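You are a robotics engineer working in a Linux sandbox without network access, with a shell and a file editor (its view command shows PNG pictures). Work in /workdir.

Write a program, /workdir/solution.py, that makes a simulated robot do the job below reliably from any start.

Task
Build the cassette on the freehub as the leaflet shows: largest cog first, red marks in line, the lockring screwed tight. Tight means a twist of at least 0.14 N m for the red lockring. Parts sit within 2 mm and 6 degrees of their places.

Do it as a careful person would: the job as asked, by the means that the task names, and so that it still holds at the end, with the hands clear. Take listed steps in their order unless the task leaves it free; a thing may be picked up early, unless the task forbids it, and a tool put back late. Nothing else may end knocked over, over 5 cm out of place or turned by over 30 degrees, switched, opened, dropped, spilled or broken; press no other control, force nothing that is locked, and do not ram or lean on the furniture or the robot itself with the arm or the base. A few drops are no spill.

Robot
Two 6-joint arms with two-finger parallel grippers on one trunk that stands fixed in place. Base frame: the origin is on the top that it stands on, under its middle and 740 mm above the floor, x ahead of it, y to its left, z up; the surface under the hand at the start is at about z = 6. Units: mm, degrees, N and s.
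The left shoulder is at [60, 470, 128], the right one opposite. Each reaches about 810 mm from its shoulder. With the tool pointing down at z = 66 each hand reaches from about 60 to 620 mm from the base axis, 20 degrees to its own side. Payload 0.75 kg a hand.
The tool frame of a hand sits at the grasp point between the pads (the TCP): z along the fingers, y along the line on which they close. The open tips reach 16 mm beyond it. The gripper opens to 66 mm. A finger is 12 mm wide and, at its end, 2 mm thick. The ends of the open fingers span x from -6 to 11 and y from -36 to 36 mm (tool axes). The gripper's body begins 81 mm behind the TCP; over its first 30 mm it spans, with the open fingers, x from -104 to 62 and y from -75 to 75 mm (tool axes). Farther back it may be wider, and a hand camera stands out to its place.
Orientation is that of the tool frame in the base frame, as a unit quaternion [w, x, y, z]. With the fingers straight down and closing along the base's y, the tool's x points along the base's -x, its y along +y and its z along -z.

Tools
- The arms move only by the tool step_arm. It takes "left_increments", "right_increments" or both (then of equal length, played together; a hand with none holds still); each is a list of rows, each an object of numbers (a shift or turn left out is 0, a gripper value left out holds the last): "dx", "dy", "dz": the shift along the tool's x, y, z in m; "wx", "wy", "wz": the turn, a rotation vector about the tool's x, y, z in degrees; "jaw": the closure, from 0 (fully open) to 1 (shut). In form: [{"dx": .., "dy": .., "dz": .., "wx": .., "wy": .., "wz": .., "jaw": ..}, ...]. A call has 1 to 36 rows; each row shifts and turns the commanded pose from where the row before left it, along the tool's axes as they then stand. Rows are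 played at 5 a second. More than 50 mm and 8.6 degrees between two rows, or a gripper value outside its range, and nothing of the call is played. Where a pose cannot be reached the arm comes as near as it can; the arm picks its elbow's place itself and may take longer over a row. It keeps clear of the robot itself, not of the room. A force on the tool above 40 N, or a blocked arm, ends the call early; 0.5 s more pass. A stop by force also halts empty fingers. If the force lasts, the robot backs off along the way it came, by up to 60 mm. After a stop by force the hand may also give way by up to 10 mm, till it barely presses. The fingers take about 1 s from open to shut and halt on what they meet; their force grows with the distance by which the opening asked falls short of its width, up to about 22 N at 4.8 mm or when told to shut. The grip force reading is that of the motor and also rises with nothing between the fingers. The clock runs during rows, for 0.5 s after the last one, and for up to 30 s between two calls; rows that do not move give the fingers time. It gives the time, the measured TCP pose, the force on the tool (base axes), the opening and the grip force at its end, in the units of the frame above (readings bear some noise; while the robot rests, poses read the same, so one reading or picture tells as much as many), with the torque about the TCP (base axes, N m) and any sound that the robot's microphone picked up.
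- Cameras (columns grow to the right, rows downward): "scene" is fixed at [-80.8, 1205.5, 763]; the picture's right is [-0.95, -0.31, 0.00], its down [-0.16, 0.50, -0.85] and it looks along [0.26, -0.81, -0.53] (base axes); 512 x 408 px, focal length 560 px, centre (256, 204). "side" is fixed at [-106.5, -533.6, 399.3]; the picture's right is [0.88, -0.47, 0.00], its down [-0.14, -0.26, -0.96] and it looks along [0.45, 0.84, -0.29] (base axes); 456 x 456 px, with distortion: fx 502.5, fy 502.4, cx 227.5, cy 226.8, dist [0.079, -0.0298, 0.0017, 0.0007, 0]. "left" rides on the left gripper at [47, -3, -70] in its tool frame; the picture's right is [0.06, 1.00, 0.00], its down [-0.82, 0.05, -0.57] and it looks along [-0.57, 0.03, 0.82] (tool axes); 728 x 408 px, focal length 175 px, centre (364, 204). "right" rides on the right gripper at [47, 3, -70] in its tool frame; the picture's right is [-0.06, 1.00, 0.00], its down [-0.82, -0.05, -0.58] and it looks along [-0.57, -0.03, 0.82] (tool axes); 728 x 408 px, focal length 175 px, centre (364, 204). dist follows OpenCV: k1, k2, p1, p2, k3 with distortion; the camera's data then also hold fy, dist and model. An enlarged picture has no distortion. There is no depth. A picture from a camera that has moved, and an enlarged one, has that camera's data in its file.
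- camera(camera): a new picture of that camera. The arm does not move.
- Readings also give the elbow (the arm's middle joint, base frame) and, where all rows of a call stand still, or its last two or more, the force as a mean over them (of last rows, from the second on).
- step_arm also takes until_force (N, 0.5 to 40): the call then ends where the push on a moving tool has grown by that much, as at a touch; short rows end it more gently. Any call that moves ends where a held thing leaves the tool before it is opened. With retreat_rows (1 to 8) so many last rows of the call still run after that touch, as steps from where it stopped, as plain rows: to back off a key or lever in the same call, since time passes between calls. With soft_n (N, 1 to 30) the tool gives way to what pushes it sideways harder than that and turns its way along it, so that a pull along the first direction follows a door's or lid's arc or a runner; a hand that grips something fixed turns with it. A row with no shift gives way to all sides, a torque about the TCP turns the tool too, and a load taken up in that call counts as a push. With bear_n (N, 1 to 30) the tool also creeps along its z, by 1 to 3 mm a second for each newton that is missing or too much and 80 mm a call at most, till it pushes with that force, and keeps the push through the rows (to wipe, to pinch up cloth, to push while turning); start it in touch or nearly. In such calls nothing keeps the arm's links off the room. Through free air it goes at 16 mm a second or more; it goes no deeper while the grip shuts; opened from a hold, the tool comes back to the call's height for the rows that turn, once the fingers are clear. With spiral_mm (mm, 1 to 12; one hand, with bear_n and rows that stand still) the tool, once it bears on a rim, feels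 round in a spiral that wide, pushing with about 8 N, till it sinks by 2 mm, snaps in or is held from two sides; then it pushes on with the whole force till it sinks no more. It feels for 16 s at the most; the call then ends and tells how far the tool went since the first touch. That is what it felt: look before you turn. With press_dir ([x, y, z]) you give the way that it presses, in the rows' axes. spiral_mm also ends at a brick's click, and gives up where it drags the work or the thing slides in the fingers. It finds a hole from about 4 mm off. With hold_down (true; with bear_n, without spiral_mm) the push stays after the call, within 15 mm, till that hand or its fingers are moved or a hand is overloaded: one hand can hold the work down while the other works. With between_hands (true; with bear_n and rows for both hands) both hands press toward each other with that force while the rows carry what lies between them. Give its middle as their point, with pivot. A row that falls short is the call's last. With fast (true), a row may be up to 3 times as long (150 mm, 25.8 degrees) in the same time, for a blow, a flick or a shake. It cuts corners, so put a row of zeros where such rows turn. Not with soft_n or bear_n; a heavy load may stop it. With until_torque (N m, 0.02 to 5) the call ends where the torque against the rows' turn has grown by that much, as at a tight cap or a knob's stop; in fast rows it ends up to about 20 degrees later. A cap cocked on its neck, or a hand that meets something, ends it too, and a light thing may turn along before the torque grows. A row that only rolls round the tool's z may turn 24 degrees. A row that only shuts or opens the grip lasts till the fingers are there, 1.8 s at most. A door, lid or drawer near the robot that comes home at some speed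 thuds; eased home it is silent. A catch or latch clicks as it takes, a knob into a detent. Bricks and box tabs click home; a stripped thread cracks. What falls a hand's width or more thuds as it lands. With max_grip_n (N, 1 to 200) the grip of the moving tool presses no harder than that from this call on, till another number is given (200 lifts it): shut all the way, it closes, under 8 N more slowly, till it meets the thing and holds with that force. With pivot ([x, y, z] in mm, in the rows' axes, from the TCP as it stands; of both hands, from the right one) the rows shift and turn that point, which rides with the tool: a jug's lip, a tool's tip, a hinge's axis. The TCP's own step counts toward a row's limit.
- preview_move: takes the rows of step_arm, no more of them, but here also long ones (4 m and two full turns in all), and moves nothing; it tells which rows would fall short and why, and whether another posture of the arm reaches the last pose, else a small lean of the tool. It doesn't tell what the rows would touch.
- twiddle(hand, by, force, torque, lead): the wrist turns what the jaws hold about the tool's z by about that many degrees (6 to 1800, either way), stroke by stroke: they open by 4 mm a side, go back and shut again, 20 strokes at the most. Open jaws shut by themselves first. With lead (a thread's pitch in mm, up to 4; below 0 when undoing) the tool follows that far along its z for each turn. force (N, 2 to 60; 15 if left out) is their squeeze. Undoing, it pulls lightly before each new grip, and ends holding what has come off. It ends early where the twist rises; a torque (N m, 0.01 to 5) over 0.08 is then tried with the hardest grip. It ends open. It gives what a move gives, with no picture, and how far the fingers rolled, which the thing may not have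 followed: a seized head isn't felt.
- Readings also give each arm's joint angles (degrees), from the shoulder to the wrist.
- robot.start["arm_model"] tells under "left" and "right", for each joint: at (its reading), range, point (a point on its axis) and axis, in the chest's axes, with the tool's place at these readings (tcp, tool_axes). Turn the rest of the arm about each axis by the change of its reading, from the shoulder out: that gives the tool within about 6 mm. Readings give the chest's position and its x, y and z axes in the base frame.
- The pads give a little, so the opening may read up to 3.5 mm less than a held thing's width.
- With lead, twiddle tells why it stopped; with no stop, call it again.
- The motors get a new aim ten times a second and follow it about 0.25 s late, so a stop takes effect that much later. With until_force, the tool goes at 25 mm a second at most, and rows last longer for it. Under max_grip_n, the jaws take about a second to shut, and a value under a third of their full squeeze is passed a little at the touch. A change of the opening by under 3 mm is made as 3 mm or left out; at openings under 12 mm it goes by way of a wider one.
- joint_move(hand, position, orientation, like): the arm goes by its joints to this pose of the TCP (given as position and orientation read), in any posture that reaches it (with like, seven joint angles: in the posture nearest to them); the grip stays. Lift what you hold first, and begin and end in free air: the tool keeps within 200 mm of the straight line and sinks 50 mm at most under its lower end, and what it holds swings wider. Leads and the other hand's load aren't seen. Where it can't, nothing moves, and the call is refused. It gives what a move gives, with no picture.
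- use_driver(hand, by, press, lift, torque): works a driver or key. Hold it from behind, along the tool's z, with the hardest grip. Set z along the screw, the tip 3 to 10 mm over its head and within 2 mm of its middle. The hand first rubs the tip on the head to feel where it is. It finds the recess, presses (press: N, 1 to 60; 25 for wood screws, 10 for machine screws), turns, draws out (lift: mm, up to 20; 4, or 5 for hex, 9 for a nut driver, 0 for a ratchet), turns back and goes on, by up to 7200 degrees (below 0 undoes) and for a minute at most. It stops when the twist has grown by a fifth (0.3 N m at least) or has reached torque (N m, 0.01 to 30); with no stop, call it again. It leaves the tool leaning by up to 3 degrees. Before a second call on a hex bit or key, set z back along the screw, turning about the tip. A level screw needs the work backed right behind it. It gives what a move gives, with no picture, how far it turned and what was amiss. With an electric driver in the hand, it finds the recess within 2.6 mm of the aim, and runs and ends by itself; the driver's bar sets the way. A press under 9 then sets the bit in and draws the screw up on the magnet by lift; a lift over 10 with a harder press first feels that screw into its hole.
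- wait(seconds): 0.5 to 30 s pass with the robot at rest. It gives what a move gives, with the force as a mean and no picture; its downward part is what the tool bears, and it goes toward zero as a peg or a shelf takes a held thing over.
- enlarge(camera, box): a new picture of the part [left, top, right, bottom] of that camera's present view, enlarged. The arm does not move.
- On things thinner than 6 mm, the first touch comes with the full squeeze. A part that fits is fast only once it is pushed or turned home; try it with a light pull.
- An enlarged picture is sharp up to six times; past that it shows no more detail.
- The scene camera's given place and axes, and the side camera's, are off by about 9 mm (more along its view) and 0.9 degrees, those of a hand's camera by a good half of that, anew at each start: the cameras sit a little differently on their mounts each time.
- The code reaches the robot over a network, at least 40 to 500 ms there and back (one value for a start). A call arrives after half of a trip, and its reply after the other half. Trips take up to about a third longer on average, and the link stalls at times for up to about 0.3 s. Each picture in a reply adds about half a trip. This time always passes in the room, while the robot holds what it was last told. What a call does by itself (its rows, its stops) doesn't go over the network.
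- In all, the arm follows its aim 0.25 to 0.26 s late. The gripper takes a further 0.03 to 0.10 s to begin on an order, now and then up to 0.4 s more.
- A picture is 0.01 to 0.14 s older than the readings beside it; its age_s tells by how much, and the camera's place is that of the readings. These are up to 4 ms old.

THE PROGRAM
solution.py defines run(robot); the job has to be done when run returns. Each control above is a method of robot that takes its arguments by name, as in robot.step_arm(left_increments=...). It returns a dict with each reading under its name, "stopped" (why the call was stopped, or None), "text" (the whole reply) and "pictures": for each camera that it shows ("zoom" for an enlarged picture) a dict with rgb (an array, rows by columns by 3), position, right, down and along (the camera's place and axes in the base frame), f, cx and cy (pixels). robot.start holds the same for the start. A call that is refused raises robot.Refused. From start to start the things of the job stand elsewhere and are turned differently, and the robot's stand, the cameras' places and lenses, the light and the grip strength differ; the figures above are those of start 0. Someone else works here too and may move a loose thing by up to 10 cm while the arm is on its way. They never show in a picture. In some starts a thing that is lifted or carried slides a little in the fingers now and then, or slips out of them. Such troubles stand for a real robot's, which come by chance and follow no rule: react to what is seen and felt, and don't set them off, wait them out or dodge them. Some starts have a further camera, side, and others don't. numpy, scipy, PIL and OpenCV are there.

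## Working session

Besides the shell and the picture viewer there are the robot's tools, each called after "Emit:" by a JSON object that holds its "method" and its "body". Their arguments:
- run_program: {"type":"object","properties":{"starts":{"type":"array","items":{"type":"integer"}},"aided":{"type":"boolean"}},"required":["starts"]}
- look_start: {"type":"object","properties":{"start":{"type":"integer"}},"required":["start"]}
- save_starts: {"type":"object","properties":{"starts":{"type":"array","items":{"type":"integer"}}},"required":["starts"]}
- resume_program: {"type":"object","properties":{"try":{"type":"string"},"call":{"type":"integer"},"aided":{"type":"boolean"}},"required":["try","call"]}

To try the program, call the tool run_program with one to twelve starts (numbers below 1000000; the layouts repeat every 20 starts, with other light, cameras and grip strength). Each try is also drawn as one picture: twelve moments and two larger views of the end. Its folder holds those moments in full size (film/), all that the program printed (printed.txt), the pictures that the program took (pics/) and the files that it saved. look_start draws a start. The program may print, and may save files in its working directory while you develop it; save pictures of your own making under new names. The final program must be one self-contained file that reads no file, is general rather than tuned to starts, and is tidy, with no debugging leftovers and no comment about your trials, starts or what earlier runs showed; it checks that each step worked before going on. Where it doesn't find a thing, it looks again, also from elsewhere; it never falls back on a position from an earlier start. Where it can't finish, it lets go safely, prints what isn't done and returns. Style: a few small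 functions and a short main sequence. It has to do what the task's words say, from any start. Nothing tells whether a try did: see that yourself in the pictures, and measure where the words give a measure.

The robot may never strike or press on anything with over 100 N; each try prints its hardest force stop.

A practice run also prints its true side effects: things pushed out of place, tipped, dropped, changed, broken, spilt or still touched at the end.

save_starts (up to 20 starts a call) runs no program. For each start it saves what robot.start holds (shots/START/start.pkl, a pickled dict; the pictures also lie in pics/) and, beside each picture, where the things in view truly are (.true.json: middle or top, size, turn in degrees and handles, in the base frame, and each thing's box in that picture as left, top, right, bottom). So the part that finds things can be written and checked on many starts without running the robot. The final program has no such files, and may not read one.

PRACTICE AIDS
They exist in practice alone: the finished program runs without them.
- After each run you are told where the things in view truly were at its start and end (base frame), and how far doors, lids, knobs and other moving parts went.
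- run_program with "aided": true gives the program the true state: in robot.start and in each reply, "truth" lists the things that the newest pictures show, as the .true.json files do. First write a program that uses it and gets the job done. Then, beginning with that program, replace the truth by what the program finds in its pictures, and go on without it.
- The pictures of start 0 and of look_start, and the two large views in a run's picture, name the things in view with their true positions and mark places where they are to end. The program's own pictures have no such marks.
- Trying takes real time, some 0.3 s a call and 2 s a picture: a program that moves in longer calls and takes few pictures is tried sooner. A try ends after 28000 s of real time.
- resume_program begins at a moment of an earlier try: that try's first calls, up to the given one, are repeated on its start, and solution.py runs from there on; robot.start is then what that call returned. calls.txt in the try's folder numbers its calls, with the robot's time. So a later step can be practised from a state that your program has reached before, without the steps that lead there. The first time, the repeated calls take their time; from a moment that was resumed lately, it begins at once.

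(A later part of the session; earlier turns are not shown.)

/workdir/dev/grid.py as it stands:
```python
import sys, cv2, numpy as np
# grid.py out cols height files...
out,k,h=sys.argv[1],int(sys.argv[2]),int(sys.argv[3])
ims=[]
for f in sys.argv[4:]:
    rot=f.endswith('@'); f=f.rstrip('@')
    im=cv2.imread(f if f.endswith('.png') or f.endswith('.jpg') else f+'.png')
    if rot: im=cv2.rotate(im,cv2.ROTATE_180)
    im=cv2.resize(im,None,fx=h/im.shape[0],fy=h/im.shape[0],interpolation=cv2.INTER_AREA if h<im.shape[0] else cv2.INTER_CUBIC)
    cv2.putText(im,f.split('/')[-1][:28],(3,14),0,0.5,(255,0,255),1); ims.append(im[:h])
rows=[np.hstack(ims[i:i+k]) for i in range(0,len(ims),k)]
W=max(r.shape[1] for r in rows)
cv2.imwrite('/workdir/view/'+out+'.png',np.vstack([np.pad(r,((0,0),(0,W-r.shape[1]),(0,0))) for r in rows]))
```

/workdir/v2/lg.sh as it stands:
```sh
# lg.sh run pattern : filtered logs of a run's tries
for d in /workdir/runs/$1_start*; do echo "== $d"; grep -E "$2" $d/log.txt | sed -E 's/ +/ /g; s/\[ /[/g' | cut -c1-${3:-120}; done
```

Emit:
{"method": "run_program", "body": {"starts": [1,2,3,11,13,14]}}

```text
start 1: the program ran to its end; ended at 135 s after 47 calls; force stops 0; side effects: none; picture: runs/036_start1/film.png
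truly, at the start (base frame, mm): gold base shim middle [295.0, -20.0, 21.0], turned -90.0 degrees; nineteen-tooth cog middle [245.0, 305.0, 21.0], turned -98.0 degrees; black cog spacer middle [225.0, 50.0, 21.0], turned -90.0 degrees; eighteen-tooth cog middle [455.0, 95.0, 21.0], turned -91.0 degrees; black cog spacer middle [225.0, -20.0, 21.0], turned -90.0 degrees; seventeen-tooth cog middle [350.0, 415.0, 21.0], turned -84.0 degrees; black cog spacer middle [225.0, -90.0, 21.0], turned -90.0 degrees; sixteen-tooth cog middle [455.0, 305.0, 21.0], turned -94.0 degrees; black cog spacer middle [295.0, 50.0, 21.0], turned -90.0 degrees; fifteen-tooth cog middle [455.0, -5.0, 21.0], turned -87.0 degrees; black cog spacer middle [295.0, -90.0, 21.0], turned -90.0 degrees; fourteen-tooth cog middle [455.0, 415.0, 21.0], turned -97.0 degrees; black cog spacer middle [365.0, 50.0, 21.0], turned -90.0 degrees; thirteen-tooth cog middle [245.0, 415.0, 21.0], turned -90.0 degrees; black cog spacer middle [365.0, -20.0, 21.0], turned -90.0 degrees; twelve-tooth cog middle [350.0, 305.0, 21.0], turned -83.0 degrees
truly, at the end (base frame, mm): gold base shim middle [295.0, -20.0, 21.0], turned -90.0 degrees; nineteen-tooth cog middle [245.0, 305.0, 21.0], turned -98.0 degrees; black cog spacer middle [225.0, 50.0, 21.0], turned -90.0 degrees; eighteen-tooth cog middle [455.0, 95.0, 21.0], turned -91.0 degrees; black cog spacer middle [225.0, -20.0, 21.0], turned -90.0 degrees; seventeen-tooth cog middle [350.0, 415.0, 21.0], turned -84.0 degrees; black cog spacer middle [225.0, -90.0, 21.0], turned -90.0 degrees; sixteen-tooth cog middle [455.0, 305.0, 21.0], turned -94.0 degrees; black cog spacer middle [295.0, 50.0, 21.0], turned -90.0 degrees; fifteen-tooth cog middle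 [455.0, -5.0, 21.0], turned -87.0 degrees; black cog spacer middle [295.0, -90.0, 21.0], turned -90.0 degrees; fourteen-tooth cog middle [455.0, 415.0, 21.0], turned -97.0 degrees; black cog spacer middle [365.0, 50.0, 21.0], turned -90.0 degrees; thirteen-tooth cog middle [245.0, 415.0, 21.0], turned -90.0 degrees; black cog spacer middle [365.0, -20.0, 21.0], turned -90.0 degrees; twelve-tooth cog middle [350.0, 305.0, 21.0], turned -83.0 degrees

start 2: the program ran to its end; ended at 589 s after 269 calls; force stops 1, the hardest at 54 N; side effects: none; picture: runs/036_start2/film.png
truly, at the start (base frame, mm): gold base shim middle [295.0, 30.0, 21.0], turned -90.0 degrees; nineteen-tooth cog middle [245.0, 355.0, 21.0], turned -98.0 degrees; black cog spacer middle [225.0, 100.0, 21.0], turned -90.0 degrees; eighteen-tooth cog middle [455.0, 145.0, 21.0], turned -91.0 degrees; black cog spacer middle [225.0, 30.0, 21.0], turned -90.0 degrees; seventeen-tooth cog middle [350.0, 465.0, 21.0], turned -84.0 degrees; black cog spacer middle [225.0, -40.0, 21.0], turned -90.0 degrees; sixteen-tooth cog middle [455.0, 355.0, 21.0], turned -94.0 degrees; black cog spacer middle [295.0, 100.0, 21.0], turned -90.0 degrees; fifteen-tooth cog middle [455.0, 45.0, 21.0], turned -87.0 degrees; black cog spacer middle [295.0, -40.0, 21.0], turned -90.0 degrees; fourteen-tooth cog middle [455.0, 465.0, 21.0], turned -97.0 degrees; black cog spacer middle [365.0, 100.0, 21.0], turned -90.0 degrees; thirteen-tooth cog middle [245.0, 465.0, 21.0], turned -90.0 degrees; black cog spacer middle [365.0, 30.0, 21.0], turned -90.0 degrees; twelve-tooth cog middle [350.0, 355.0, 21.0], turned -83.0 degrees
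truly, at the end (base frame, mm): gold base shim middle [295.0, 30.0, 21.0], turned -90.0 degrees; nineteen-tooth cog middle [245.0, 355.0, 21.0], turned -98.0 degrees; black cog spacer middle [225.0, 100.0, 21.0], turned -90.0 degrees; eighteen-tooth cog middle [455.0, 145.0, 21.0], turned -91.0 degrees; black cog spacer middle [225.0, 30.0, 21.0], turned -90.0 degrees; seventeen-tooth cog middle [350.0, 465.0, 21.0], turned -84.0 degrees; black cog spacer middle [225.0, -40.0, 21.0], turned -90.0 degrees; sixteen-tooth cog middle [455.0, 355.0, 21.0], turned -94.0 degrees; black cog spacer middle [295.0, 100.0, 21.0], turned -90.0 degrees; fifteen-tooth cog middle [455.0, 45.0, 21.0], turned -87.0 degrees; black cog spacer middle [295.0, -40.0, 21.0], turned -90.0 degrees; fourteen-tooth cog middle [455.0, 465.0, 21.0], turned -97.0 degrees; black cog spacer middle [365.0, 100.0, 21.0], turned -90.0 degrees; thirteen-tooth cog middle [245.0, 465.0, 21.0], turned -90.0 degrees; black cog spacer middle [365.0, 30.0, 21.0], turned -90.0 degrees; twelve-tooth cog middle [350.0, 355.0, 21.0], turned -83.0 degrees

start 3: the program ran to its end; ended at 394 s after 176 calls; force stops 0; side effects: none; picture: runs/036_start3/film.png
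truly, at the start (base frame, mm): gold base shim middle [295.0, -20.0, 21.0], turned -90.0 degrees; nineteen-tooth cog middle [245.0, 305.0, 21.0], turned -98.0 degrees; black cog spacer middle [225.0, 50.0, 21.0], turned -90.0 degrees; eighteen-tooth cog middle [455.0, 95.0, 21.0], turned -91.0 degrees; black cog spacer middle [225.0, -20.0, 21.0], turned -90.0 degrees; seventeen-tooth cog middle [350.0, 415.0, 21.0], turned -84.0 degrees; black cog spacer middle [225.0, -90.0, 21.0], turned -90.0 degrees; sixteen-tooth cog middle [455.0, 305.0, 21.0], turned -94.0 degrees; black cog spacer middle [295.0, 50.0, 21.0], turned -90.0 degrees; fifteen-tooth cog middle [455.0, -5.0, 21.0], turned -87.0 degrees; black cog spacer middle [295.0, -90.0, 21.0], turned -90.0 degrees; fourteen-tooth cog middle [455.0, 415.0, 21.0], turned -97.0 degrees; black cog spacer middle [365.0, 50.0, 21.0], turned -90.0 degrees; thirteen-tooth cog middle [245.0, 415.0, 21.0], turned -90.0 degrees; black cog spacer middle [365.0, -20.0, 21.0], turned -90.0 degrees; twelve-tooth cog middle [350.0, 305.0, 21.0], turned -83.0 degrees
truly, at the end (base frame, mm): gold base shim middle [295.0, -20.0, 21.0], turned -90.0 degrees; nineteen-tooth cog middle [245.0, 305.0, 21.0], turned -98.0 degrees; black cog spacer middle [225.0, 50.0, 21.0], turned -90.0 degrees; eighteen-tooth cog middle [455.0, 95.0, 21.0], turned -91.0 degrees; black cog spacer middle [225.0, -20.0, 21.0], turned -90.0 degrees; seventeen-tooth cog middle [350.0, 415.0, 21.0], turned -84.0 degrees; black cog spacer middle [225.0, -90.0, 21.0], turned -90.0 degrees; sixteen-tooth cog middle [455.0, 305.0, 21.0], turned -94.0 degrees; black cog spacer middle [295.0, 50.0, 21.0], turned -90.0 degrees; fifteen-tooth cog middle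 [455.0, -5.0, 21.0], turned -87.0 degrees; black cog spacer middle [295.0, -90.0, 21.0], turned -90.0 degrees; fourteen-tooth cog middle [455.0, 415.0, 21.0], turned -97.0 degrees; black cog spacer middle [365.0, 50.0, 21.0], turned -90.0 degrees; thirteen-tooth cog middle [245.0, 415.0, 21.0], turned -90.0 degrees; black cog spacer middle [365.0, -20.0, 21.0], turned -90.0 degrees; twelve-tooth cog middle [350.0, 305.0, 21.0], turned -83.0 degrees

start 11: the program ran to its end; ended at 157 s after 53 calls; force stops 0; side effects: none; picture: runs/036_start11/film.png
truly, at the start (base frame, mm): gold base shim middle [295.0, 30.0, 21.0], turned -90.0 degrees; nineteen-tooth cog middle [245.0, 355.0, 21.0], turned -98.0 degrees; black cog spacer middle [225.0, 100.0, 21.0], turned -90.0 degrees; eighteen-tooth cog middle [455.0, 145.0, 21.0], turned -91.0 degrees; black cog spacer middle [225.0, 30.0, 21.0], turned -90.0 degrees; seventeen-tooth cog middle [350.0, 465.0, 21.0], turned -84.0 degrees; black cog spacer middle [225.0, -40.0, 21.0], turned -90.0 degrees; sixteen-tooth cog middle [455.0, 355.0, 21.0], turned -94.0 degrees; black cog spacer middle [295.0, 100.0, 21.0], turned -90.0 degrees; fifteen-tooth cog middle [455.0, 45.0, 21.0], turned -87.0 degrees; black cog spacer middle [295.0, -40.0, 21.0], turned -90.0 degrees; fourteen-tooth cog middle [455.0, 465.0, 21.0], turned -97.0 degrees; black cog spacer middle [365.0, 100.0, 21.0], turned -90.0 degrees; thirteen-tooth cog middle [245.0, 465.0, 21.0], turned -90.0 degrees; black cog spacer middle [365.0, 30.0, 21.0], turned -90.0 degrees; twelve-tooth cog middle [350.0, 355.0, 21.0], turned -83.0 degrees
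truly, at the end (base frame, mm): gold base shim middle [295.0, 30.0, 21.0], turned -90.0 degrees; nineteen-tooth cog middle [245.0, 355.0, 21.0], turned -98.0 degrees; black cog spacer middle [225.0, 100.0, 21.0], turned -90.0 degrees; eighteen-tooth cog middle [455.0, 145.0, 21.0], turned -91.0 degrees; black cog spacer middle [225.0, 30.0, 21.0], turned -90.0 degrees; seventeen-tooth cog middle [350.0, 465.0, 21.0], turned -84.0 degrees; black cog spacer middle [225.0, -40.0, 21.0], turned -90.0 degrees; sixteen-tooth cog middle [455.0, 355.0, 21.0], turned -94.0 degrees; black cog spacer middle [295.0, 100.0, 21.0], turned -90.0 degrees; fifteen-tooth cog middle [455.0, 45.0, 21.0], turned -87.0 degrees; black cog spacer middle [295.0, -40.0, 21.0], turned -90.0 degrees; fourteen-tooth cog middle [455.0, 465.0, 21.0], turned -97.0 degrees; black cog spacer middle [365.0, 100.0, 21.0], turned -90.0 degrees; thirteen-tooth cog middle [245.0, 465.0, 21.0], turned -90.0 degrees; black cog spacer middle [365.0, 30.0, 21.0], turned -90.0 degrees; twelve-tooth cog middle [350.0, 355.0, 21.0], turned -83.0 degrees

start 13: the program ran to its end; ended at 709 s after 364 calls; force stops 2, the hardest at 40 N; side effects: none; picture: runs/036_start13/film.png
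truly, at the start (base frame, mm): gold base shim middle [245.0, 30.0, 21.0], turned -90.0 degrees; nineteen-tooth cog middle [195.0, 355.0, 21.0], turned -98.0 degrees; black cog spacer middle [175.0, 100.0, 21.0], turned -90.0 degrees; eighteen-tooth cog middle [405.0, 146.0, 21.0], turned -83.0 degrees; black cog spacer middle [175.0, 30.0, 21.0], turned -90.0 degrees; seventeen-tooth cog middle [300.0, 465.0, 21.0], turned -84.0 degrees; black cog spacer middle [175.0, -40.0, 21.0], turned -90.0 degrees; sixteen-tooth cog middle [405.0, 355.0, 21.0], turned -94.0 degrees; black cog spacer middle [245.0, 100.0, 21.0], turned -90.0 degrees; fifteen-tooth cog middle [405.0, 45.0, 21.0], turned -87.0 degrees; black cog spacer middle [245.0, -40.0, 21.0], turned -90.0 degrees; fourteen-tooth cog middle [405.0, 465.0, 21.0], turned -97.0 degrees; black cog spacer middle [315.0, 100.0, 21.0], turned -90.0 degrees; thirteen-tooth cog middle [195.0, 465.0, 21.0], turned -90.0 degrees; black cog spacer middle [315.0, 30.0, 21.0], turned -90.0 degrees; twelve-tooth cog middle [300.0, 355.0, 21.0], turned -83.0 degrees
truly, at the end (base frame, mm): gold base shim middle [245.0, 30.0, 21.0], turned -90.0 degrees; nineteen-tooth cog middle [195.0, 355.0, 21.0], turned -98.0 degrees; black cog spacer middle [175.0, 100.0, 21.0], turned -90.0 degrees; eighteen-tooth cog middle [405.0, 146.0, 21.0], turned -83.0 degrees; black cog spacer middle [175.0, 30.0, 21.0], turned -90.0 degrees; seventeen-tooth cog middle [300.0, 465.0, 21.0], turned -84.0 degrees; black cog spacer middle [175.0, -40.0, 21.0], turned -90.0 degrees; sixteen-tooth cog middle [400.0, 354.0, 21.0], turned -91.0 degrees; black cog spacer middle [245.0, 100.0, 21.0], turned -90.0 degrees; fifteen-tooth cog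 middle [405.0, 45.0, 21.0], turned -87.0 degrees; black cog spacer middle [245.0, -40.0, 21.0], turned -90.0 degrees; fourteen-tooth cog middle [397.0, 450.0, 19.0], turned -58.0 degrees; black cog spacer middle [315.0, 100.0, 21.0], turned -90.0 degrees; thirteen-tooth cog middle [195.0, 465.0, 21.0], turned -90.0 degrees; black cog spacer middle [315.0, 30.0, 21.0], turned -90.0 degrees; twelve-tooth cog middle [300.0, 355.0, 21.0], turned -83.0 degrees

start 14: the program ran to its end; ended at 157 s after 53 calls; force stops 0; side effects: none; picture: runs/036_start14/film.png
truly, at the start (base frame, mm): gold base shim middle [295.0, 30.0, 21.0], turned -90.0 degrees; nineteen-tooth cog middle [245.0, 355.0, 21.0], turned -98.0 degrees; black cog spacer middle [225.0, 100.0, 21.0], turned -90.0 degrees; eighteen-tooth cog middle [455.0, 145.0, 21.0], turned -91.0 degrees; black cog spacer middle [225.0, 30.0, 21.0], turned -90.0 degrees; seventeen-tooth cog middle [350.0, 465.0, 21.0], turned -84.0 degrees; black cog spacer middle [225.0, -40.0, 21.0], turned -90.0 degrees; sixteen-tooth cog middle [455.0, 355.0, 21.0], turned -94.0 degrees; black cog spacer middle [295.0, 100.0, 21.0], turned -90.0 degrees; fifteen-tooth cog middle [455.0, 45.0, 21.0], turned -87.0 degrees; black cog spacer middle [295.0, -40.0, 21.0], turned -90.0 degrees; fourteen-tooth cog middle [455.0, 465.0, 21.0], turned -97.0 degrees; black cog spacer middle [365.0, 100.0, 21.0], turned -90.0 degrees; thirteen-tooth cog middle [245.0, 465.0, 21.0], turned -90.0 degrees; black cog spacer middle [365.0, 30.0, 21.0], turned -90.0 degrees; twelve-tooth cog middle [350.0, 355.0, 21.0], turned -83.0 degrees
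truly, at the end (base frame, mm): gold base shim middle [295.0, 30.0, 21.0], turned -90.0 degrees; nineteen-tooth cog middle [245.0, 355.0, 21.0], turned -98.0 degrees; black cog spacer middle [225.0, 100.0, 21.0], turned -90.0 degrees; eighteen-tooth cog middle [455.0, 145.0, 21.0], turned -91.0 degrees; black cog spacer middle [225.0, 30.0, 21.0], turned -90.0 degrees; seventeen-tooth cog middle [350.0, 465.0, 21.0], turned -84.0 degrees; black cog spacer middle [225.0, -40.0, 21.0], turned -90.0 degrees; sixteen-tooth cog middle [455.0, 355.0, 21.0], turned -94.0 degrees; black cog spacer middle [295.0, 100.0, 21.0], turned -90.0 degrees; fifteen-tooth cog middle [455.0, 45.0, 21.0], turned -87.0 degrees; black cog spacer middle [295.0, -40.0, 21.0], turned -90.0 degrees; fourteen-tooth cog middle [455.0, 465.0, 21.0], turned -97.0 degrees; black cog spacer middle [365.0, 100.0, 21.0], turned -90.0 degrees; thirteen-tooth cog middle [245.0, 465.0, 21.0], turned -90.0 degrees; black cog spacer middle [365.0, 30.0, 21.0], turned -90.0 degrees; twelve-tooth cog middle [350.0, 355.0, 21.0], turned -83.0 degrees
```

```bash
cd /workdir; for d in runs/036_start*; do grep -c stock $d/log.txt; done; sh v2/lg.sh 036 "^lock|scan|found|lifted|no grip|set down|RELEASE|LOCK|turned|stroke|final|DONE|FAIL|STOP" 170
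```

```text
18
18
18
18
18
18
== /workdir/runs/036_start1
lockring 0 61.3 15 
 scan [319.28 156.5 4.99 -0.66 -0.72 -0. ] 0 #2
 scan [319.21 157.34 6.86 -23.92 17.43 0.54] 0 #3
 scan [306.68 172.42 64.54 -33.31 -20.83 1.16] 0 #4
 scan [322.01 182.77 2.25 -0.24 -0.53 -0. ] 0 #5
 scan [318.67 182.81 6.07 -4.9 -9.33 0.04] 0 #6
 scan [560.74 145.19 3.29 -0.72 0.22 -0. ] 0 #7
 scan [552.01 177.45 14.7 5.3 28.89 -0.05] 0 #8
 scan [444.18 -75.66 22.03 -0.47 -0.23 0. ] 0 #9
 scan [443.31 -75.94 26.39 -15.08 -25.87 -0.03] 0 #10
 scan [233.68 -6.94 -5.4 0.61 1. 0. ] 0 #11
 scan [225.29 -79.42 5.61 -5.86 -29.03 -0.2 ] 0 #12
 scan [519.41 -81.51 3.55 -1.28 0.44 0. ] 0.49 #13
 scan [514.21 -76.52 13.97 2.84 25.48 0.44] 0.72 #14
 scan [383.24 463.64 3.97 -0.16 0.1 -0. ] 0 #15
 scan [281.29 267.55 12.73 -28.36 -10.39 0.02] 0 #16
 scan [227.09 236.57 11.96 0.72 -0.55 0. ] 0 #17
 scan [146.67 538.3 21.22 -14.96 26.4 -0.06] 0 #18
 scan [554.84 326.73 12.88 -0.57 -0.37 0. ] 0 #19
 scan [547.4 329.95 21.15 3.96 30.42 0.37] 0 #20
FAILED the lockring is not in sight 
== /workdir/runs/036_start11
lockring 0 55.3 14 
 scan [312.35 219.95 22.07 0.06 -0.2 -0. ] 0 #2
 scan [306.46 221.94 24.29 -3.8 27.83 -0.29] 0 #3
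 scan [305.59 216.61 63.34 -20.61 -0.36 1.95] 0 #4
 scan [312.63 206.72 12.73 0.4 -1.74 -0. ] 0 #5
 scan [315.04 206.31 8.19 4.4 -9.67 -0.09] 0 #6
 scan [303.31 205.44 27. -27.41 -29.33 2.14] 0 #7
 scan [539.39 206.46 12.11 0.28 0.86 -0. ] 0 #8
 scan [542.39 206.17 6.14 -5.24 29.89 -0.01] 0 #9
 scan [372.29 244.17 3.39 -0.18 0.11 -0. ] 0 #10
 scan [311.67 242.38 14.95 2.34 -9.23 -0.23] 0 #11
 scan [181.84 460.32 1.91 -0.24 -0.09 0. ] 0 #12
 scan [168.95 522.43 17.6 0.4 -19.2 0.07] 0 #13
 scan [325.83 -161.96 4.31 -1.07 0.46 -0. ] 0 #14
 scan [325.76 -161.76 4.55 -1.18 0.02 -0.09] 0 #15
 scan [540.02 391.66 21.34 -0.38 -0.73 -0. ] 0 #16
 scan [544.28 322.22 7.07 3.31 29.65 0.51] 0 #17
 scan [242.28 -159.46 2.21 0.2 0.02 0. ] 0 #18
 scan [235.66 -144.78 14.05 31.84 -0.37 -0.1 ] 0 #19
 scan [603.37 -37.35 5.55 -0.66 -2.45 0. ] 0.98 #20
 found [598.3 -38.15 -0.91 -11.63 18.04 -0.5 ] 0.3 #21
 scan [601.91 -36.79 7.43 -3.41 4.58 0.06] 0.82 #22
 found [595.33 -33.93 1.23 -21.27 20.39 0.16] 0.17 #23
FAILED the lockring is not in sight 
== /workdir/runs/036_start13
lockring 0 50.4 12 
 scan [266.61 208.47 13.07 -0.3 -0.47 0. ] 0 #2
 scan [267.8 209.14 5.57 4.81 -8.68 -0.02] 0 #3
 scan [261.43 231.19 15.5 52.07 11.36 -0.41] 0 #4
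 scan [260.23 228.43 22.91 0.42 0.19 -0. ] 0 #5
 scan [250.88 224.15 5.67 -28.84 0.36 -0.1 ] 0 #6
 scan [258.53 223.96 51.63 -10.84 -17.43 -0.85] 0 #7
 scan [487.63 90.3 13.04 2.31 0.47 0. ] 0 #8
 scan [486.45 224.15 22.27 -4.27 30.05 -0.27] 0 #9
 scan [164.22 534.29 20.09 0.03 0.81 0. ] 0 #10
 scan [166.63 407.95 8.63 14.19 25.22 0.09] 0 #11
 scan [304.35 266.38 21.39 -0.12 0.04 0. ] 0 #12
 scan [251.71 243.67 5.8 3.84 -8.68 -0.09] 0 #13
 scan [191.67 -149.23 3.05 -0.89 0.81 -0. ] 0 #14
 scan [188.76 -146.22 4.39 14.7 25.35 -0.02] 0 #15
 scan [275.94 -156.04 -0.24 -0.72 0.32 0. ] 0 #16
 scan [277.71 -152.26 5.75 -1.79 16.08 0.32] 0 #17
 scan [556.77 332.71 11.91 0.45 0.67 -0. ] 0 #18
 scan [487.68 239.15 5.21 0.7 21.66 -0.12] 0 #19
 scan [564.76 -45.64 2.84 0.87 -1.68 0. ] 1.1 #20
 found [560.23 -37.79 10.56 -0.88 -3.15 -0.04] 0.81 #21
 found [560.21 -37.71 10.38 -0.7 -3.47 -0.03] 0.86 #23
 found [560.44 -37.97 10.01 -0.62 -3.32 -0.03] 0.82 #25
 found [560.17 -37.81 10.35 -0.54 -3.22 -0.03] 0.74 #27
 found [565.05 -52.06 6.39 -1.1 -0.57 -0. ] 0.63 #29
 no grip 0.0 
lockring 1 228.8 72 
 found [562.46 -43.87 10.23 -0.51 -3.11 0.03] 0.71 #31
 found [563.41 -44.45 10.32 -0.57 -3.38 0.03] 0.71 #33
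 found [563.65 -44.52 10.03 -0.46 -3.51 0.03] 0.74 #35
 found [563.35 -44.1 10.25 -1.13 -3.39 0.01] 0.74 #37
 STOP left stopped in row 7 (left hand): the force on the tool passed its limit at 40 N (the readings are from after the stop); the commanded pose is now the measured one
 found [567.27 -51.59 5.02 0.13 -0.43 0. ] 0.97 #39
 no grip 0.0 
lockring 2 331.9 122 
 found [571. -51.52 11.2 -0.85 -2.87 -0.01] 0.77 #41
 found [571.07 -52.04 10.37 -0.93 -3.17 -0.01] 0.75 #43
 found [571.22 -51.9 10.49 -0.73 -3.16 -0. ] 0.73 #45
 lifted [2.71 -0.11 7.56 -0.19 39.69 0.6 ] 0.94 37.4 #47
 set down [110.2 23.64 49.53 -0.16 -2.32 70.19] [0.3 -2.8 3.3] 37.4 
 STOP left stopped in row 9 (left hand): the force on the tool passed its limit at 40 N (the readings are from after the stop); the commanded pose is now the measured one
 found [130.11 31.91 5.32 -2.23 -23.1 0.39] 0.54 #48
 scan [534.59 94.17 3.25 -1.81 2.21 0. ] 0 #49
 scan [537.66 90.27 6.29 15.92 24.77 -0.38] 0 #50
 scan [275.24 -156.5 0.51 -0.81 0.12 0. ] 0 #51
 scan [276.26 -154.28 7.19 13.51 6.01 -0.27] 0 #52
 scan [497.2 226.83 20.81 -0.27 -0.07 -0. ] 0 #53
 scan [497.03 202.78 22.54 -14.18 26.26 -0.23] 0 #54
 scan [258.79 228.09 23.16 0.32 0.01 0. ] 0 #55
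 scan [248.3 224.99 6.12 -29.19 -0.87 0.23] 0 #56
 scan [256.61 224.64 49.41 -11.06 -18.23 -0.81] 0 #57
 scan [129.29 32.37 -0.94 0.94 0.72 0. ] 1.23 #58
 found [130.42 32.82 4.51 -0.11 -0.54 -0. ] 1.06 #59
 lifted [-1.19 0.28 10.26 -0.51 -0.05 -19.5 ] 0.98 37.8 #61
 RELEASE lockring [-0.14 -0.09 0.71 -0.47 -0.62 -0.55] up 1.5 tool [0.05 -0.37 -1.37] 2 
 LOCK [0.75 0.33 6.1 0.06 -0.71 -0. ] 1.02 #64
 stroke [261.6 218.86 75.99 0.04 -0.17 -0.84] 0.97 37.8 False 23.89999999999999 [-0.05, -0.15, 0.02] [-2.2 3.1 -0.2] ['stops so far: 2, the hardest at 40 N'] #65
 turned 279.2 [0.06, -0.2, 0.0] [-2.5 0. 0.3] ['stops so far: 2, the hardest at 40 N'] 
 stroke [261.37 218.83 74.86 0.67 0.01 -0.84] 1.04 37.8 False 24.0 [0.2, -0.01, 0.0] [-1.7 1. -0.4] ['stops so far: 2, the hardest at 40 N'] #66
 turned 558.3 [0.08, -0.26, 0.0] [-2. -1.8 0.3] ['stops so far: 2, the hardest at 40 N'] 
 stroke [261.38 218.98 74.33 0.61 0.04 -0.84] 1.03 37.6 False 23.69999999999999 [0.24, 0.17, -0.01] [-2.1 2.4 0.1] ['stops so far: 2, the hardest at 40 N'] #67
 turned 837.0 [0.21, 0.0, 0.06] [-2.8 0.6 2.6] ['stops so far: 2, the hardest at 40 N'] 
 stroke [261.56 218.99 73.57 0.25 -0.13 -0.84] 1.02 37.8 False 23.400000000000006 [-0.09, -0.1, 0.04] [-2.5 4.4 -0.1] ['stops so far: 2, the hardest at 40 N'] #68
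 STOP left stopped in row 21 (left hand): the torque grew by the amount asked; the commanded pose is now the measured one [261.9, 218.7, 85.7] 
 turned 1089.1 [0.24, 0.08, -0.31] [3.8 -4.7 1.3] ['stops so far: 2, the hardest at 40 N', 'stopped in row 21 (left hand): the torque grew by the amount asked; the comman
 STOP left stopped in row 3 (left hand): the torque grew by the amount asked; the commanded pose is now the measured one [261.7, 220.2, 85.6] 
 stroke [261.34 218.58 72.96 -0.06 -0.37 -0.84] 0.97 37.8 True 3.5999999999999943 [-0.23, 0.35, -0.12] [-0.3 0.5 1.3] ['stops so far: 2, the hardest at 40 N', 'stopped in
 LOCK [0.56 0.48 3.05 -0.09 -0.42 -0. ] 0.98 #70
 final False 
DONE 709.1 293 
== /workdir/runs/036_start14
lockring 0 53.8 14 
 scan [322.38 226.95 5.57 0.31 -0.79 0. ] 0 #2
 scan [321.52 226.63 10.77 -0.93 0.48 -0. ] 0 #3
 scan [313.3 223.76 43.67 -5.62 -8.17 -2.94] 0 #4
 scan [326.63 201.78 2.74 -0.56 -0.69 -0. ] 0 #5
 scan [324.55 201.97 7.08 4.42 -9.43 -0.08] 0 #6
 scan [556.17 197.13 3.54 -0.65 0.02 -0. ] 0 #7
 scan [544.72 225.2 21.5 22.86 17.64 -0.32] 0 #8
 scan [417.06 353.67 12.98 -0.45 -0.92 0. ] 0 #9
 scan [295.12 242.5 7.09 4.75 -8.79 -0.02] 0 #10
 scan [211.65 323.82 21.14 -0.19 -0.27 0. ] 0 #11
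 scan [177.03 535.4 7.3 0.28 -20.02 0.05] 0 #12
 scan [326.12 -157.02 -0.85 -0.34 -0.07 0. ] 0 #13
 scan [326.38 -153.09 6.48 7.33 15.59 0.26] 0 #14
 scan [539.56 381.99 21.08 -0.82 -0.71 -0. ] 0 #15
 scan [536.29 314.47 15.74 15.35 27.09 0.07] 0 #16
 scan [242.37 -152.32 11.16 0.61 1.3 -0. ] 0 #17
 scan [235.25 -149.12 5.63 15.34 25.99 -0.08] 0 #18
 scan [540.07 -45.61 4.71 -0.19 -1.55 -0. ] 1.19 #19
 found [547.01 -25.28 -1.17 3.98 22.08 0.02] 0 #20
 scan [538.69 -44.97 6.72 0.24 0.88 0.02] 1.15 #21
 found [546.22 -27.98 0.68 4.4 24.51 0.04] 0 #22
FAILED the lockring is not in sight 
== /workdir/runs/036_start2
lockring 0 60.7 13 
 scan [319.24 224.28 4.34 0.36 -0.74 0. ] 0 #2
 scan [312.79 218.42 5.68 -29.52 0.17 -0.04] 0 #3
 scan [307.27 220.72 54.69 -17.51 -9.98 -0.5 ] 0 #4
 scan [311.15 205.83 11.58 -1.52 -0.24 -0. ] 0 #5
 scan [315.85 205.34 7.45 5.81 -8.86 0.05] 0 #6
 scan [560.63 229.5 2.6 -0.23 0.66 -0. ] 0 #7
 scan [556.34 199.13 7.01 -20.66 20.9 -0.73] 0 #8
 scan [365.65 236.96 2.71 -0.25 0.02 0. ] 0 #9
 scan [303.75 234.81 6.69 2.06 -9.09 -0.24] 0 #10
 scan [225.71 289.63 11.16 0.53 0.68 0. ] 0 #11
 scan [121.21 357.17 5.48 22.43 19.41 0.12] 0 #12
 scan [323.86 -155.41 2.96 -0.31 -0.53 0. ] 0 #13
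 scan [323.86 -155.14 4.76 3.92 2.63 -0.18] 0 #14
 scan [548.22 373.9 21.76 0.53 -2.08 -0. ] 0 #15
 scan [555.6 369.2 5.58 -14.15 25.4 -0.12] 0 #16
 scan [226.16 -38.34 -3.46 0.38 3.85 0. ] 0 #17
 scan [222.35 -36.42 2.79 -19.91 -0.36 0.06] 0 #18
 scan [564.22 -64.22 7. -1.32 -2.77 0. ] 1.05 #19
 found [552.67 -69.11 3.25 5.99 2. 0.45] 0.77 #20
 found [552.95 -68.45 3.63 6.07 2.63 0.49] 0.82 #22
 found [552.55 -68.4 3.52 6.11 2.7 0.49] 0.81 #24
 found [553.15 -68.64 4.54 6.31 2.38 0.47] 0.8 #26
 found [563.26 -61.3 9.7 1.11 -1.61 -0. ] 0.95 #28
 no grip 0.0 
lockring 1 239.8 67 
 found [553.15 -68.51 2.59 6.37 3.83 -0. ] 0.92 #30
 lifted [3.09 -0.71 4.06 5.61 39.49 -2.41] 0.99 37.4 #32
 set down [147.5 23.7 15.6 0.47 6.22 71.35] [0.1 1.1 0.5] 37.4 
 STOP left stopped in row 7 (left hand): the force on the tool passed its limit at 54 N (the readings are from after the stop); the commanded pose is now the measured one
 found [136.76 29.93 13.5 1.24 0.7 -0. ] 1.06 #33
 lifted [-0.89 0.4 10.46 -0.52 2.01 19.39] 0.7 37.4 #35
 RELEASE lockring [-0.22 0.09 -0.7 0.8 0.31 0.39] up 1.5 tool [0.4 -3.3 -0.18] 1 
 LOCK [1.21 0.27 5.86 0.12 -1.21 0. ] 1.01 #38
 stroke [307.06 214.61 79.91 -0.02 -0.43 -0.39] 0.98 37.7 False 23.5 [-0.01, -0.04, 0.02] [-2.9 1.4 0.6] ['stops so far: 1, the hardest at 54 N'] #39
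 turned 278.79999999999995 [0.16, 0.17, 0.03] [0.6 -5.7 2.9] ['stops so far: 1, the hardest at 54 N'] 
 stroke [306.66 214.18 79.85 -0.11 -0.52 -0.39] 0.97 38.1 False 23.400000000000006 [-0.23, -0.19, 0.15] [-3.4 3.5 0.7] ['stops so far: 1, the hardest at 54 N'] #40
 turned 557.4 [0.39, 0.2, 0.03] [2.9 -6.4 8.9] ['stops so far: 1, the hardest at 54 N'] 
 stroke [306.92 214.65 79.22 0.07 -0.61 -0.39] 0.98 38.1 False 23.200000000000003 [0.05, 0.34, 0.09] [5. -3.8 -2.2] ['stops so far: 1, the hardest at 54 N'] #41
 turned 835.9 [-0.16, 0.12, 0.08] [4.4 -6.2 0.1] ['stops so far: 1, the hardest at 54 N'] 
 stroke [307.07 214.42 78.58 -0.12 -0.41 -0.39] 0.95 37.4 False 23.299999999999983 [-0.01, 0.04, 0.07] [4.3 -4.1 -1.4] ['stops so far: 1, the hardest at 54 N'] #42
 turned 1114.6999999999998 [-0.08, 0.21, 0.07] [4.4 -6.3 0.2] ['stops so far: 1, the hardest at 54 N'] 
 stroke [307.08 214.68 77.77 -0.17 -0.52 -0.39] 0.99 37.7 False 23.500000000000014 [0.1, -0.09, 0.03] [0.9 -1.9 -0.2] ['stops so far: 1, the hardest at 54 N'] #43
 STOP left stopped in row 21 (left hand): the torque grew by the amount asked; the commanded pose is now the measured one [307.9, 215.0, 87.4] 
 turned 1370.8999999999999 [0.08, 0.24, -0.27] [3.9 -2.4 2.1] ['stops so far: 1, the hardest at 54 N', 'stopped in row 21 (left hand): the torque grew by the amount asked
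 STOP left stopped in row 3 (left hand): the torque grew by the amount asked; the commanded pose is now the measured one [307.2, 217.3, 90.2] 
 stroke [307.18 214.73 77.39 -0.23 -0.57 -0.39] 0.98 38.1 True 3.700000000000017 [0.13, 0.24, -0.1] [3.8 -3. 3.5] ['stops so far: 1, the hardest at 54 N', 'stopped in row
 LOCK [0.62 -0.14 3.4 -0.18 -0.64 0. ] 1.1 #45
 final False 
DONE 589.2 218 
== /workdir/runs/036_start3
lockring 0 71.0 15 
 scan [311.09 144.06 5.14 -1.22 -1.04 0. ] 0 #2
 scan [310.35 149.5 27.2 4.65 -9.17 -0.05] 0 #3
 scan [308.83 152.09 46.86 19.86 1.44 0.4 ] 0 #4
 scan [309.55 164.73 22.42 -2.22 -0.71 -0. ] 0 #5
 scan [306.65 165.54 23.96 -5.72 -10.29 0.02] 0 #6
 scan [536.52 149.99 21.43 0.43 -1.74 0. ] 0 #7
 scan [541.72 148.84 14.33 4.21 9.92 0.11] 0 #8
 scan [438.54 -131.91 6.11 -0.85 -2.89 -0. ] 1.13 #9
 found [434.77 -120.22 15.83 3.2 3.8 0.05] 1.08 #10
 lifted [0.38 -0.01 1.69 2.51 4.02 -0.37] 0.79 37.2 #12
 set down [144.15 21.24 20.43 -1.99 4.43 70.51] [0.1 2. 4.4] 37.2 
 found [132.29 19.55 8.13 0.49 0.32 0. ] 1.15 #13
 lifted [0.38 0.02 8.14 0.72 -0.18 0.09] 1.05 37.8 #15
 RELEASE lockring [-0.16 0.17 -0.22 0.36 0.29 -0.01] up 1.5 tool [-0.33 0.78 0.25] 1 
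 LOCK [0.68 0.33 6.24 -0.1 -0.77 -0. ] 1.09 #18
 stroke [305.8 158.56 79.1 -0.26 -0.29 0.09] 1.03 37.8 False 23.80000000000001 [0.21, 0.15, 0.01] [-0.4 -0.4 -0.3] [] #19
 turned 278.9 [-0.21, -0.24, 0.0] [-4.9 3. -2.2] [] 
 stroke [305.75 158.82 78.96 -0.14 -0.15 0.09] 0.98 38.0 False 23.900000000000006 [0.24, 0.18, -0.02] [-0.3 -1. 0. ] [] #20
 turned 557.2 [-0.17, -0.2, 0.12] [-3.9 3.2 -0.1] [] 
 stroke [305.68 158.81 78.47 -0.09 -0.14 0.09] 0.96 37.6 False 23.0 [0.12, 0.21, 0.07] [3.4 -3.2 -1.6] [] #21
 turned 835.7 [0.29, 0.05, 0.08] [5. -6.9 0.5] [] 
 stroke [305.85 158.59 77.79 -0.22 -0.12 0.09] 0.96 37.6 False 23.299999999999997 [0.37, 0.16, 0.02] [1. -1.8 1.3] [] #22
 turned 1113.9 [0.21, 0.08, 0.06] [-1.3 -0.9 0.5] [] 
 stroke [305.86 158.85 76.73 0.08 -0.03 0.09] 0.98 37.8 False 23.60000000000001 [0.17, 0.05, 0.1] [1.7 -2.6 0.8] [] #23
 turned 1392.2 [-0.15, -0.12, 0.02] [-1.5 0.1 1.9] [] 
 STOP left stopped in row 8 (left hand): the torque grew by the amount asked; the commanded pose is now the measured one [306.6, 160.7, 88.7] 
 stroke [305.65 158.82 76.01 0.01 0.03 0.09] 0.96 37.8 True 17.69999999999999 [0.06, 0.12, -0.06] [-1.5 0.4 0.3] ['stopped in row 8 (left hand): the torque grew by the am
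 LOCK [0.65 0.28 3.3 0.01 -0.62 -0. ] 1.1 #25
 final False 
DONE 394.1 139 
```

```bash
cd /workdir; grep -h STOP runs/036_start{2,13}/log.txt | grep force | sed 's/(the readings.*measured one//' ; sh v2/lg.sh 036 "near|down " 130 | head -50;  grep -h "SEAT" runs/023_start{0,3}/log.txt runs/022_start0/log.txt| sed -E 's/ +/ /g' | cut -c1-80; python dev/grid.py out 4 280 runs/036_start1/014_scan.jpg runs/036_start11/{020_scan,021_found}.jpg runs/036_start14/020_found.jpg runs/036_start13/{021_found,022_near}.jpg runs/036_start2/{020_found,021_near}.jpg
```

```text
   STOP left stopped in row 7 (left hand): the force on the tool passed its limit at 54 N  [444.7, 495.5, 45.1] 
   STOP left stopped in row 7 (left hand): the force on the tool passed its limit at 40 N  [428.6, 505.8, 32.9] 
   STOP left stopped in row 9 (left hand): the force on the tool passed its limit at 40 N  [409.5, 488.9, 36.9] 
== /workdir/runs/036_start1
== /workdir/runs/036_start11
== /workdir/runs/036_start13
 near [558.14 -36.64 10.65 -1.2 0.51 -0.14] 0.39 grip [-0. -43. -0.01] #22
 near [558.26 -36.48 10.52 -1.69 0.42 -0.13] 0.34 grip [-0. -43. -0.01] #24
 near [558.23 -36.39 10.8 -1.49 0.49 -0.12] 0.4 grip [-0. -43. -0.01] #26
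 near [558.63 -36.71 10.74 -1.74 0.41 -0.11] 0.34 grip [-0. -43. -0.01] #28
 near [566.59 -50.32 6.94 0.17 -0.08 0. ] 0.75 grip [0. -43. 0.01] 
 near [568.27 -50.67 6.97 0.73 0.18 0.01] 0.51 grip [1.22 -42.51 -0.47] #30
 down False 8.0 [33. 33.12 -38.93] [-6.6 1.4 16.1] 
 near [561.33 -42.74 10.57 -1.73 0.63 -0.06] 0.39 grip [0.02 -43. 0.04] #32
 near [561.03 -42.61 10.62 -1.38 0.56 -0.07] 0.39 grip [0.02 -43. 0.04] #34
 near [561.47 -42.66 10.44 -1.85 0.51 -0.06] 0.34 grip [0.02 -43. 0.04] #36
 near [561.15 -42.85 10.72 0.13 0.5 0.05] 0.33 grip [0.02 -43. 0.04] #38
 near [566.57 -50.58 8.29 0.2 -1.06 -0. ] 0.83 grip [-0. -43. -0.] 
 near [569.26 -50.67 7.68 0.36 -0.68 0. ] 0.98 grip [0.06 -43.63 -0.02] #40
 down False 8.0 [29.76 25.25 -12.8 ] [-5.7 3.3 6.6] 
 near [568.97 -50.47 10.86 -0.71 0.61 0.04] 0.4 grip [0.01 -43. 0.01] #42
 near [569.24 -50.24 10.73 -2.02 0.94 -0.12] 0.38 grip [0.01 -43. 0.02] #44
 near [568.78 -50.31 10.9 -0.88 -2.5 -0.01] 0.84 grip [0.01 -43. 0.02] 
 near [570.56 -50.52 10.81 -0.87 -2.14 -0. ] 0.91 grip [-0.14 -42.34 0.07] #46
 down False 6 [-2.54 -0.18 -0.45] [12.5 13.3 -2.7] 
 set down [110.2 23.64 49.53 -0.16 -2.32 70.19] [0.3 -2.8 3.3] 37.4 
 near [130.19 33.49 5.19 -0.07 -0.54 -0. ] 0.94 grip [0. -0. 20.] 
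 near [129.94 34.27 5.6 0.01 -0.14 -0. ] 0.92 grip [0.04 -0. 20. ] #60
 down False 8.0 [0.2 -4.58 1.42] [-3.2 20.7 12.8] 
== /workdir/runs/036_start14
== /workdir/runs/036_start2
 near [555.13 -74.74 3.24 7.47 6.02 0.67] 0.37 grip [0.17 -34. 0.54] #21
 near [555.06 -74.14 3.39 7.5 6.01 0.65] 0.34 grip [0.19 -35. 0.6 ] #23
 near [554.89 -74.35 3.32 6.94 6.19 0.7 ] 0.4 grip [0.19 -34. 0.61] #25
 near [555.26 -74.48 3.47 7.67 5.81 0.65] 0.33 grip [0.18 -35. 0.58] #27
 near [562.96 -62.34 11.61 1. -2.61 -0.01] 0.72 grip [-0.01 -43. -0.01] 
 near [561.54 -61.19 11.9 0.91 -2.22 0.01] 0.72 grip [-0.11 -44.01 0.02] #29
 down False 8.0 [28.72 17.65 -58.48] [12.5 -14.1 -2.5] 
 near [557.06 -75.54 2.42 5.91 3.71 0.01] 0.92 grip [0.06 -35. 0.2 ] 
 near [559.78 -76.06 2.84 5.37 3.13 0.01] 0.69 grip [-0.37 -35.13 0.38] #31
 down False 6 [1.02 -2.69 -2.83] [-0.9 5. 12. ] 
 set down [147.5 23.7 15.6 0.47 6.22 71.35] [0.1 1.1 0.5] 37.4 
 near [137.25 29.41 13.76 1.06 0.98 0. ] 0.99 grip [-0. -0. -19.99] 
 near [138. 32.41 14.53 1. -0.13 -0.01] 0.76 grip [-0.23 0.24 -19.99] #34
 down False 8.0 [-1.78 -1.73 2.74] [-0.5 0.2 9.6] 
== /workdir/runs/036_start3
 near [435.78 -122.2 16.01 2.9 2.62 -0.01] 0.75 grip [-0. -0. 0.16] 
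 near [436.47 -122.91 16.16 2.65 3.16 0.11] 0.8 grip [-0.29 -1.18 0.17] #11
 down False 6 [-0.13 0.26 -4.92] [-5.7 -6.3 0.5] 
 set down [144.15 21.24 20.43 -1.99 4.43 70.51] [0.1 2. 4.4] 37.2 
 near [133.37 19.23 9.75 0.37 1.51 0.01] 0.99 grip [-0. -0. 0.] 
 near [133.8 18.77 10.7 0.02 1.78 0. ] 1.05 grip [-0.11 1.19 0. ] #14
 down True 8.0 [0.07 0.1 0.3 ] [-1.1 3.9 3.5] 
 SEAT gold shim [ 0.12 0.02 -1.08 0.17 -0.08 0. ] 0.71 #7
 SEAT 19-tooth cog [-0.06 0.01 -0. 0.03 -0.19 -0.12] 0.99 #13
 SEAT spacer [0.23 0.11 0.7 0.25 0.09 0. ] 0.35 #19
 SEAT 18-tooth cog [-0.24 0.05 -0.34 -0.01 -0.19 0.27] 0.83 #27
 SEAT spacer [ 0.15 -0.08 -1.32 -0.05 -0.19 -0. ] 0.56 #33
 SEAT 17-tooth cog [-0.16 -0.02 -0.59 -0.01 -0.27 -0.91] 0.74 #39
 SEAT spacer [ 0.14 0.13 0.19 0.26 0.13 -0. ] 0.33 #45
 SEAT 16-tooth cog [-0.18 -0.2 -0.8 -0.01 -0.22 -0.33] 0.78 #51
 SEAT spacer [ 0.01 -0.09 -0.09 0.04 -0.03 0. ] 0.07 #57
 SEAT spacer [ 0.12 -0.04 0.13 0.34 0.16 0. ] 0.35 #59
 SEAT 15-tooth cog [-0.03 0.03 -0.26 0.15 0.06 9.26] 0.1 #71
 SEAT gold shim [ 0.18 0.07 -0.26 -0.34 0.02 0. ] 0.54 #7
 SEAT 19-tooth cog [-0.1 -0.16 0.08 -0. -0.16 -0.02] 0.99 #13
 SEAT spacer [ 0.05 0.23 0.03 -0.18 0.07 -0. ] 0.32 #19
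 SEAT 18-tooth cog [ 0.1 0.04 -0.01 -0.02 0.34 -8.61] 0.07 #25
 SEAT 18-tooth cog [-0.1 0.06 -0.14 0.04 -0.09 -0.3 ] 0.86 #27
 SEAT spacer [ 0.23 0.08 0.37 -0.22 -0.07 0. ] 0.35 #33
 SEAT 17-tooth cog [ 0.1 -0.07 0.03 -0.03 -0.03 0.42] 0.08 #39
 SEAT 17-tooth cog [-0.04 -0.03 -0.13 -0.09 -0.08 0.47] 0.08 #41
 SEAT 17-tooth cog [-0.07 -0.01 -0.78 -0.06 -0.13 -4.23] 0.11 #43
 SEAT 17-tooth cog [-0.09 -0.04 -0.32 0.09 -0.19 -0.17] 0.84 #45
 SEAT spacer [ 0.2 -0.01 0.33 0.14 -0.09 0. ] 0.36 #51
 SEAT 16-tooth cog [ 0. 0.12 -0.18 0.04 -0.01 8.96] 0.1 #56
 SEAT 19-tooth cog [-0.08 0.06 -0.44 0.11 -0.02 -0.11] 0.07 #7
 SEAT 18-tooth cog [-0.05 0.05 -0.08 -0.02 -0.21 -0.43] 1.0 #18
 SEAT 17-tooth cog [ 0.07 -0.15 0.04 -0.13 0.35 -8.27] 0.09 #23
 SEAT 16-tooth cog [-0.03 0.07 0.44 0.01 -0.11 9.12] 0.06 #30
 SEAT 14-tooth cog [-0.07 0.09 -0.35 -0.11 -0.1 -0.5 ] 0.54 #38
 SEAT 13-tooth cog [ 0.04 -0.09 -0.17 -0.21 0.04 -0.69] 0.49 #44
```

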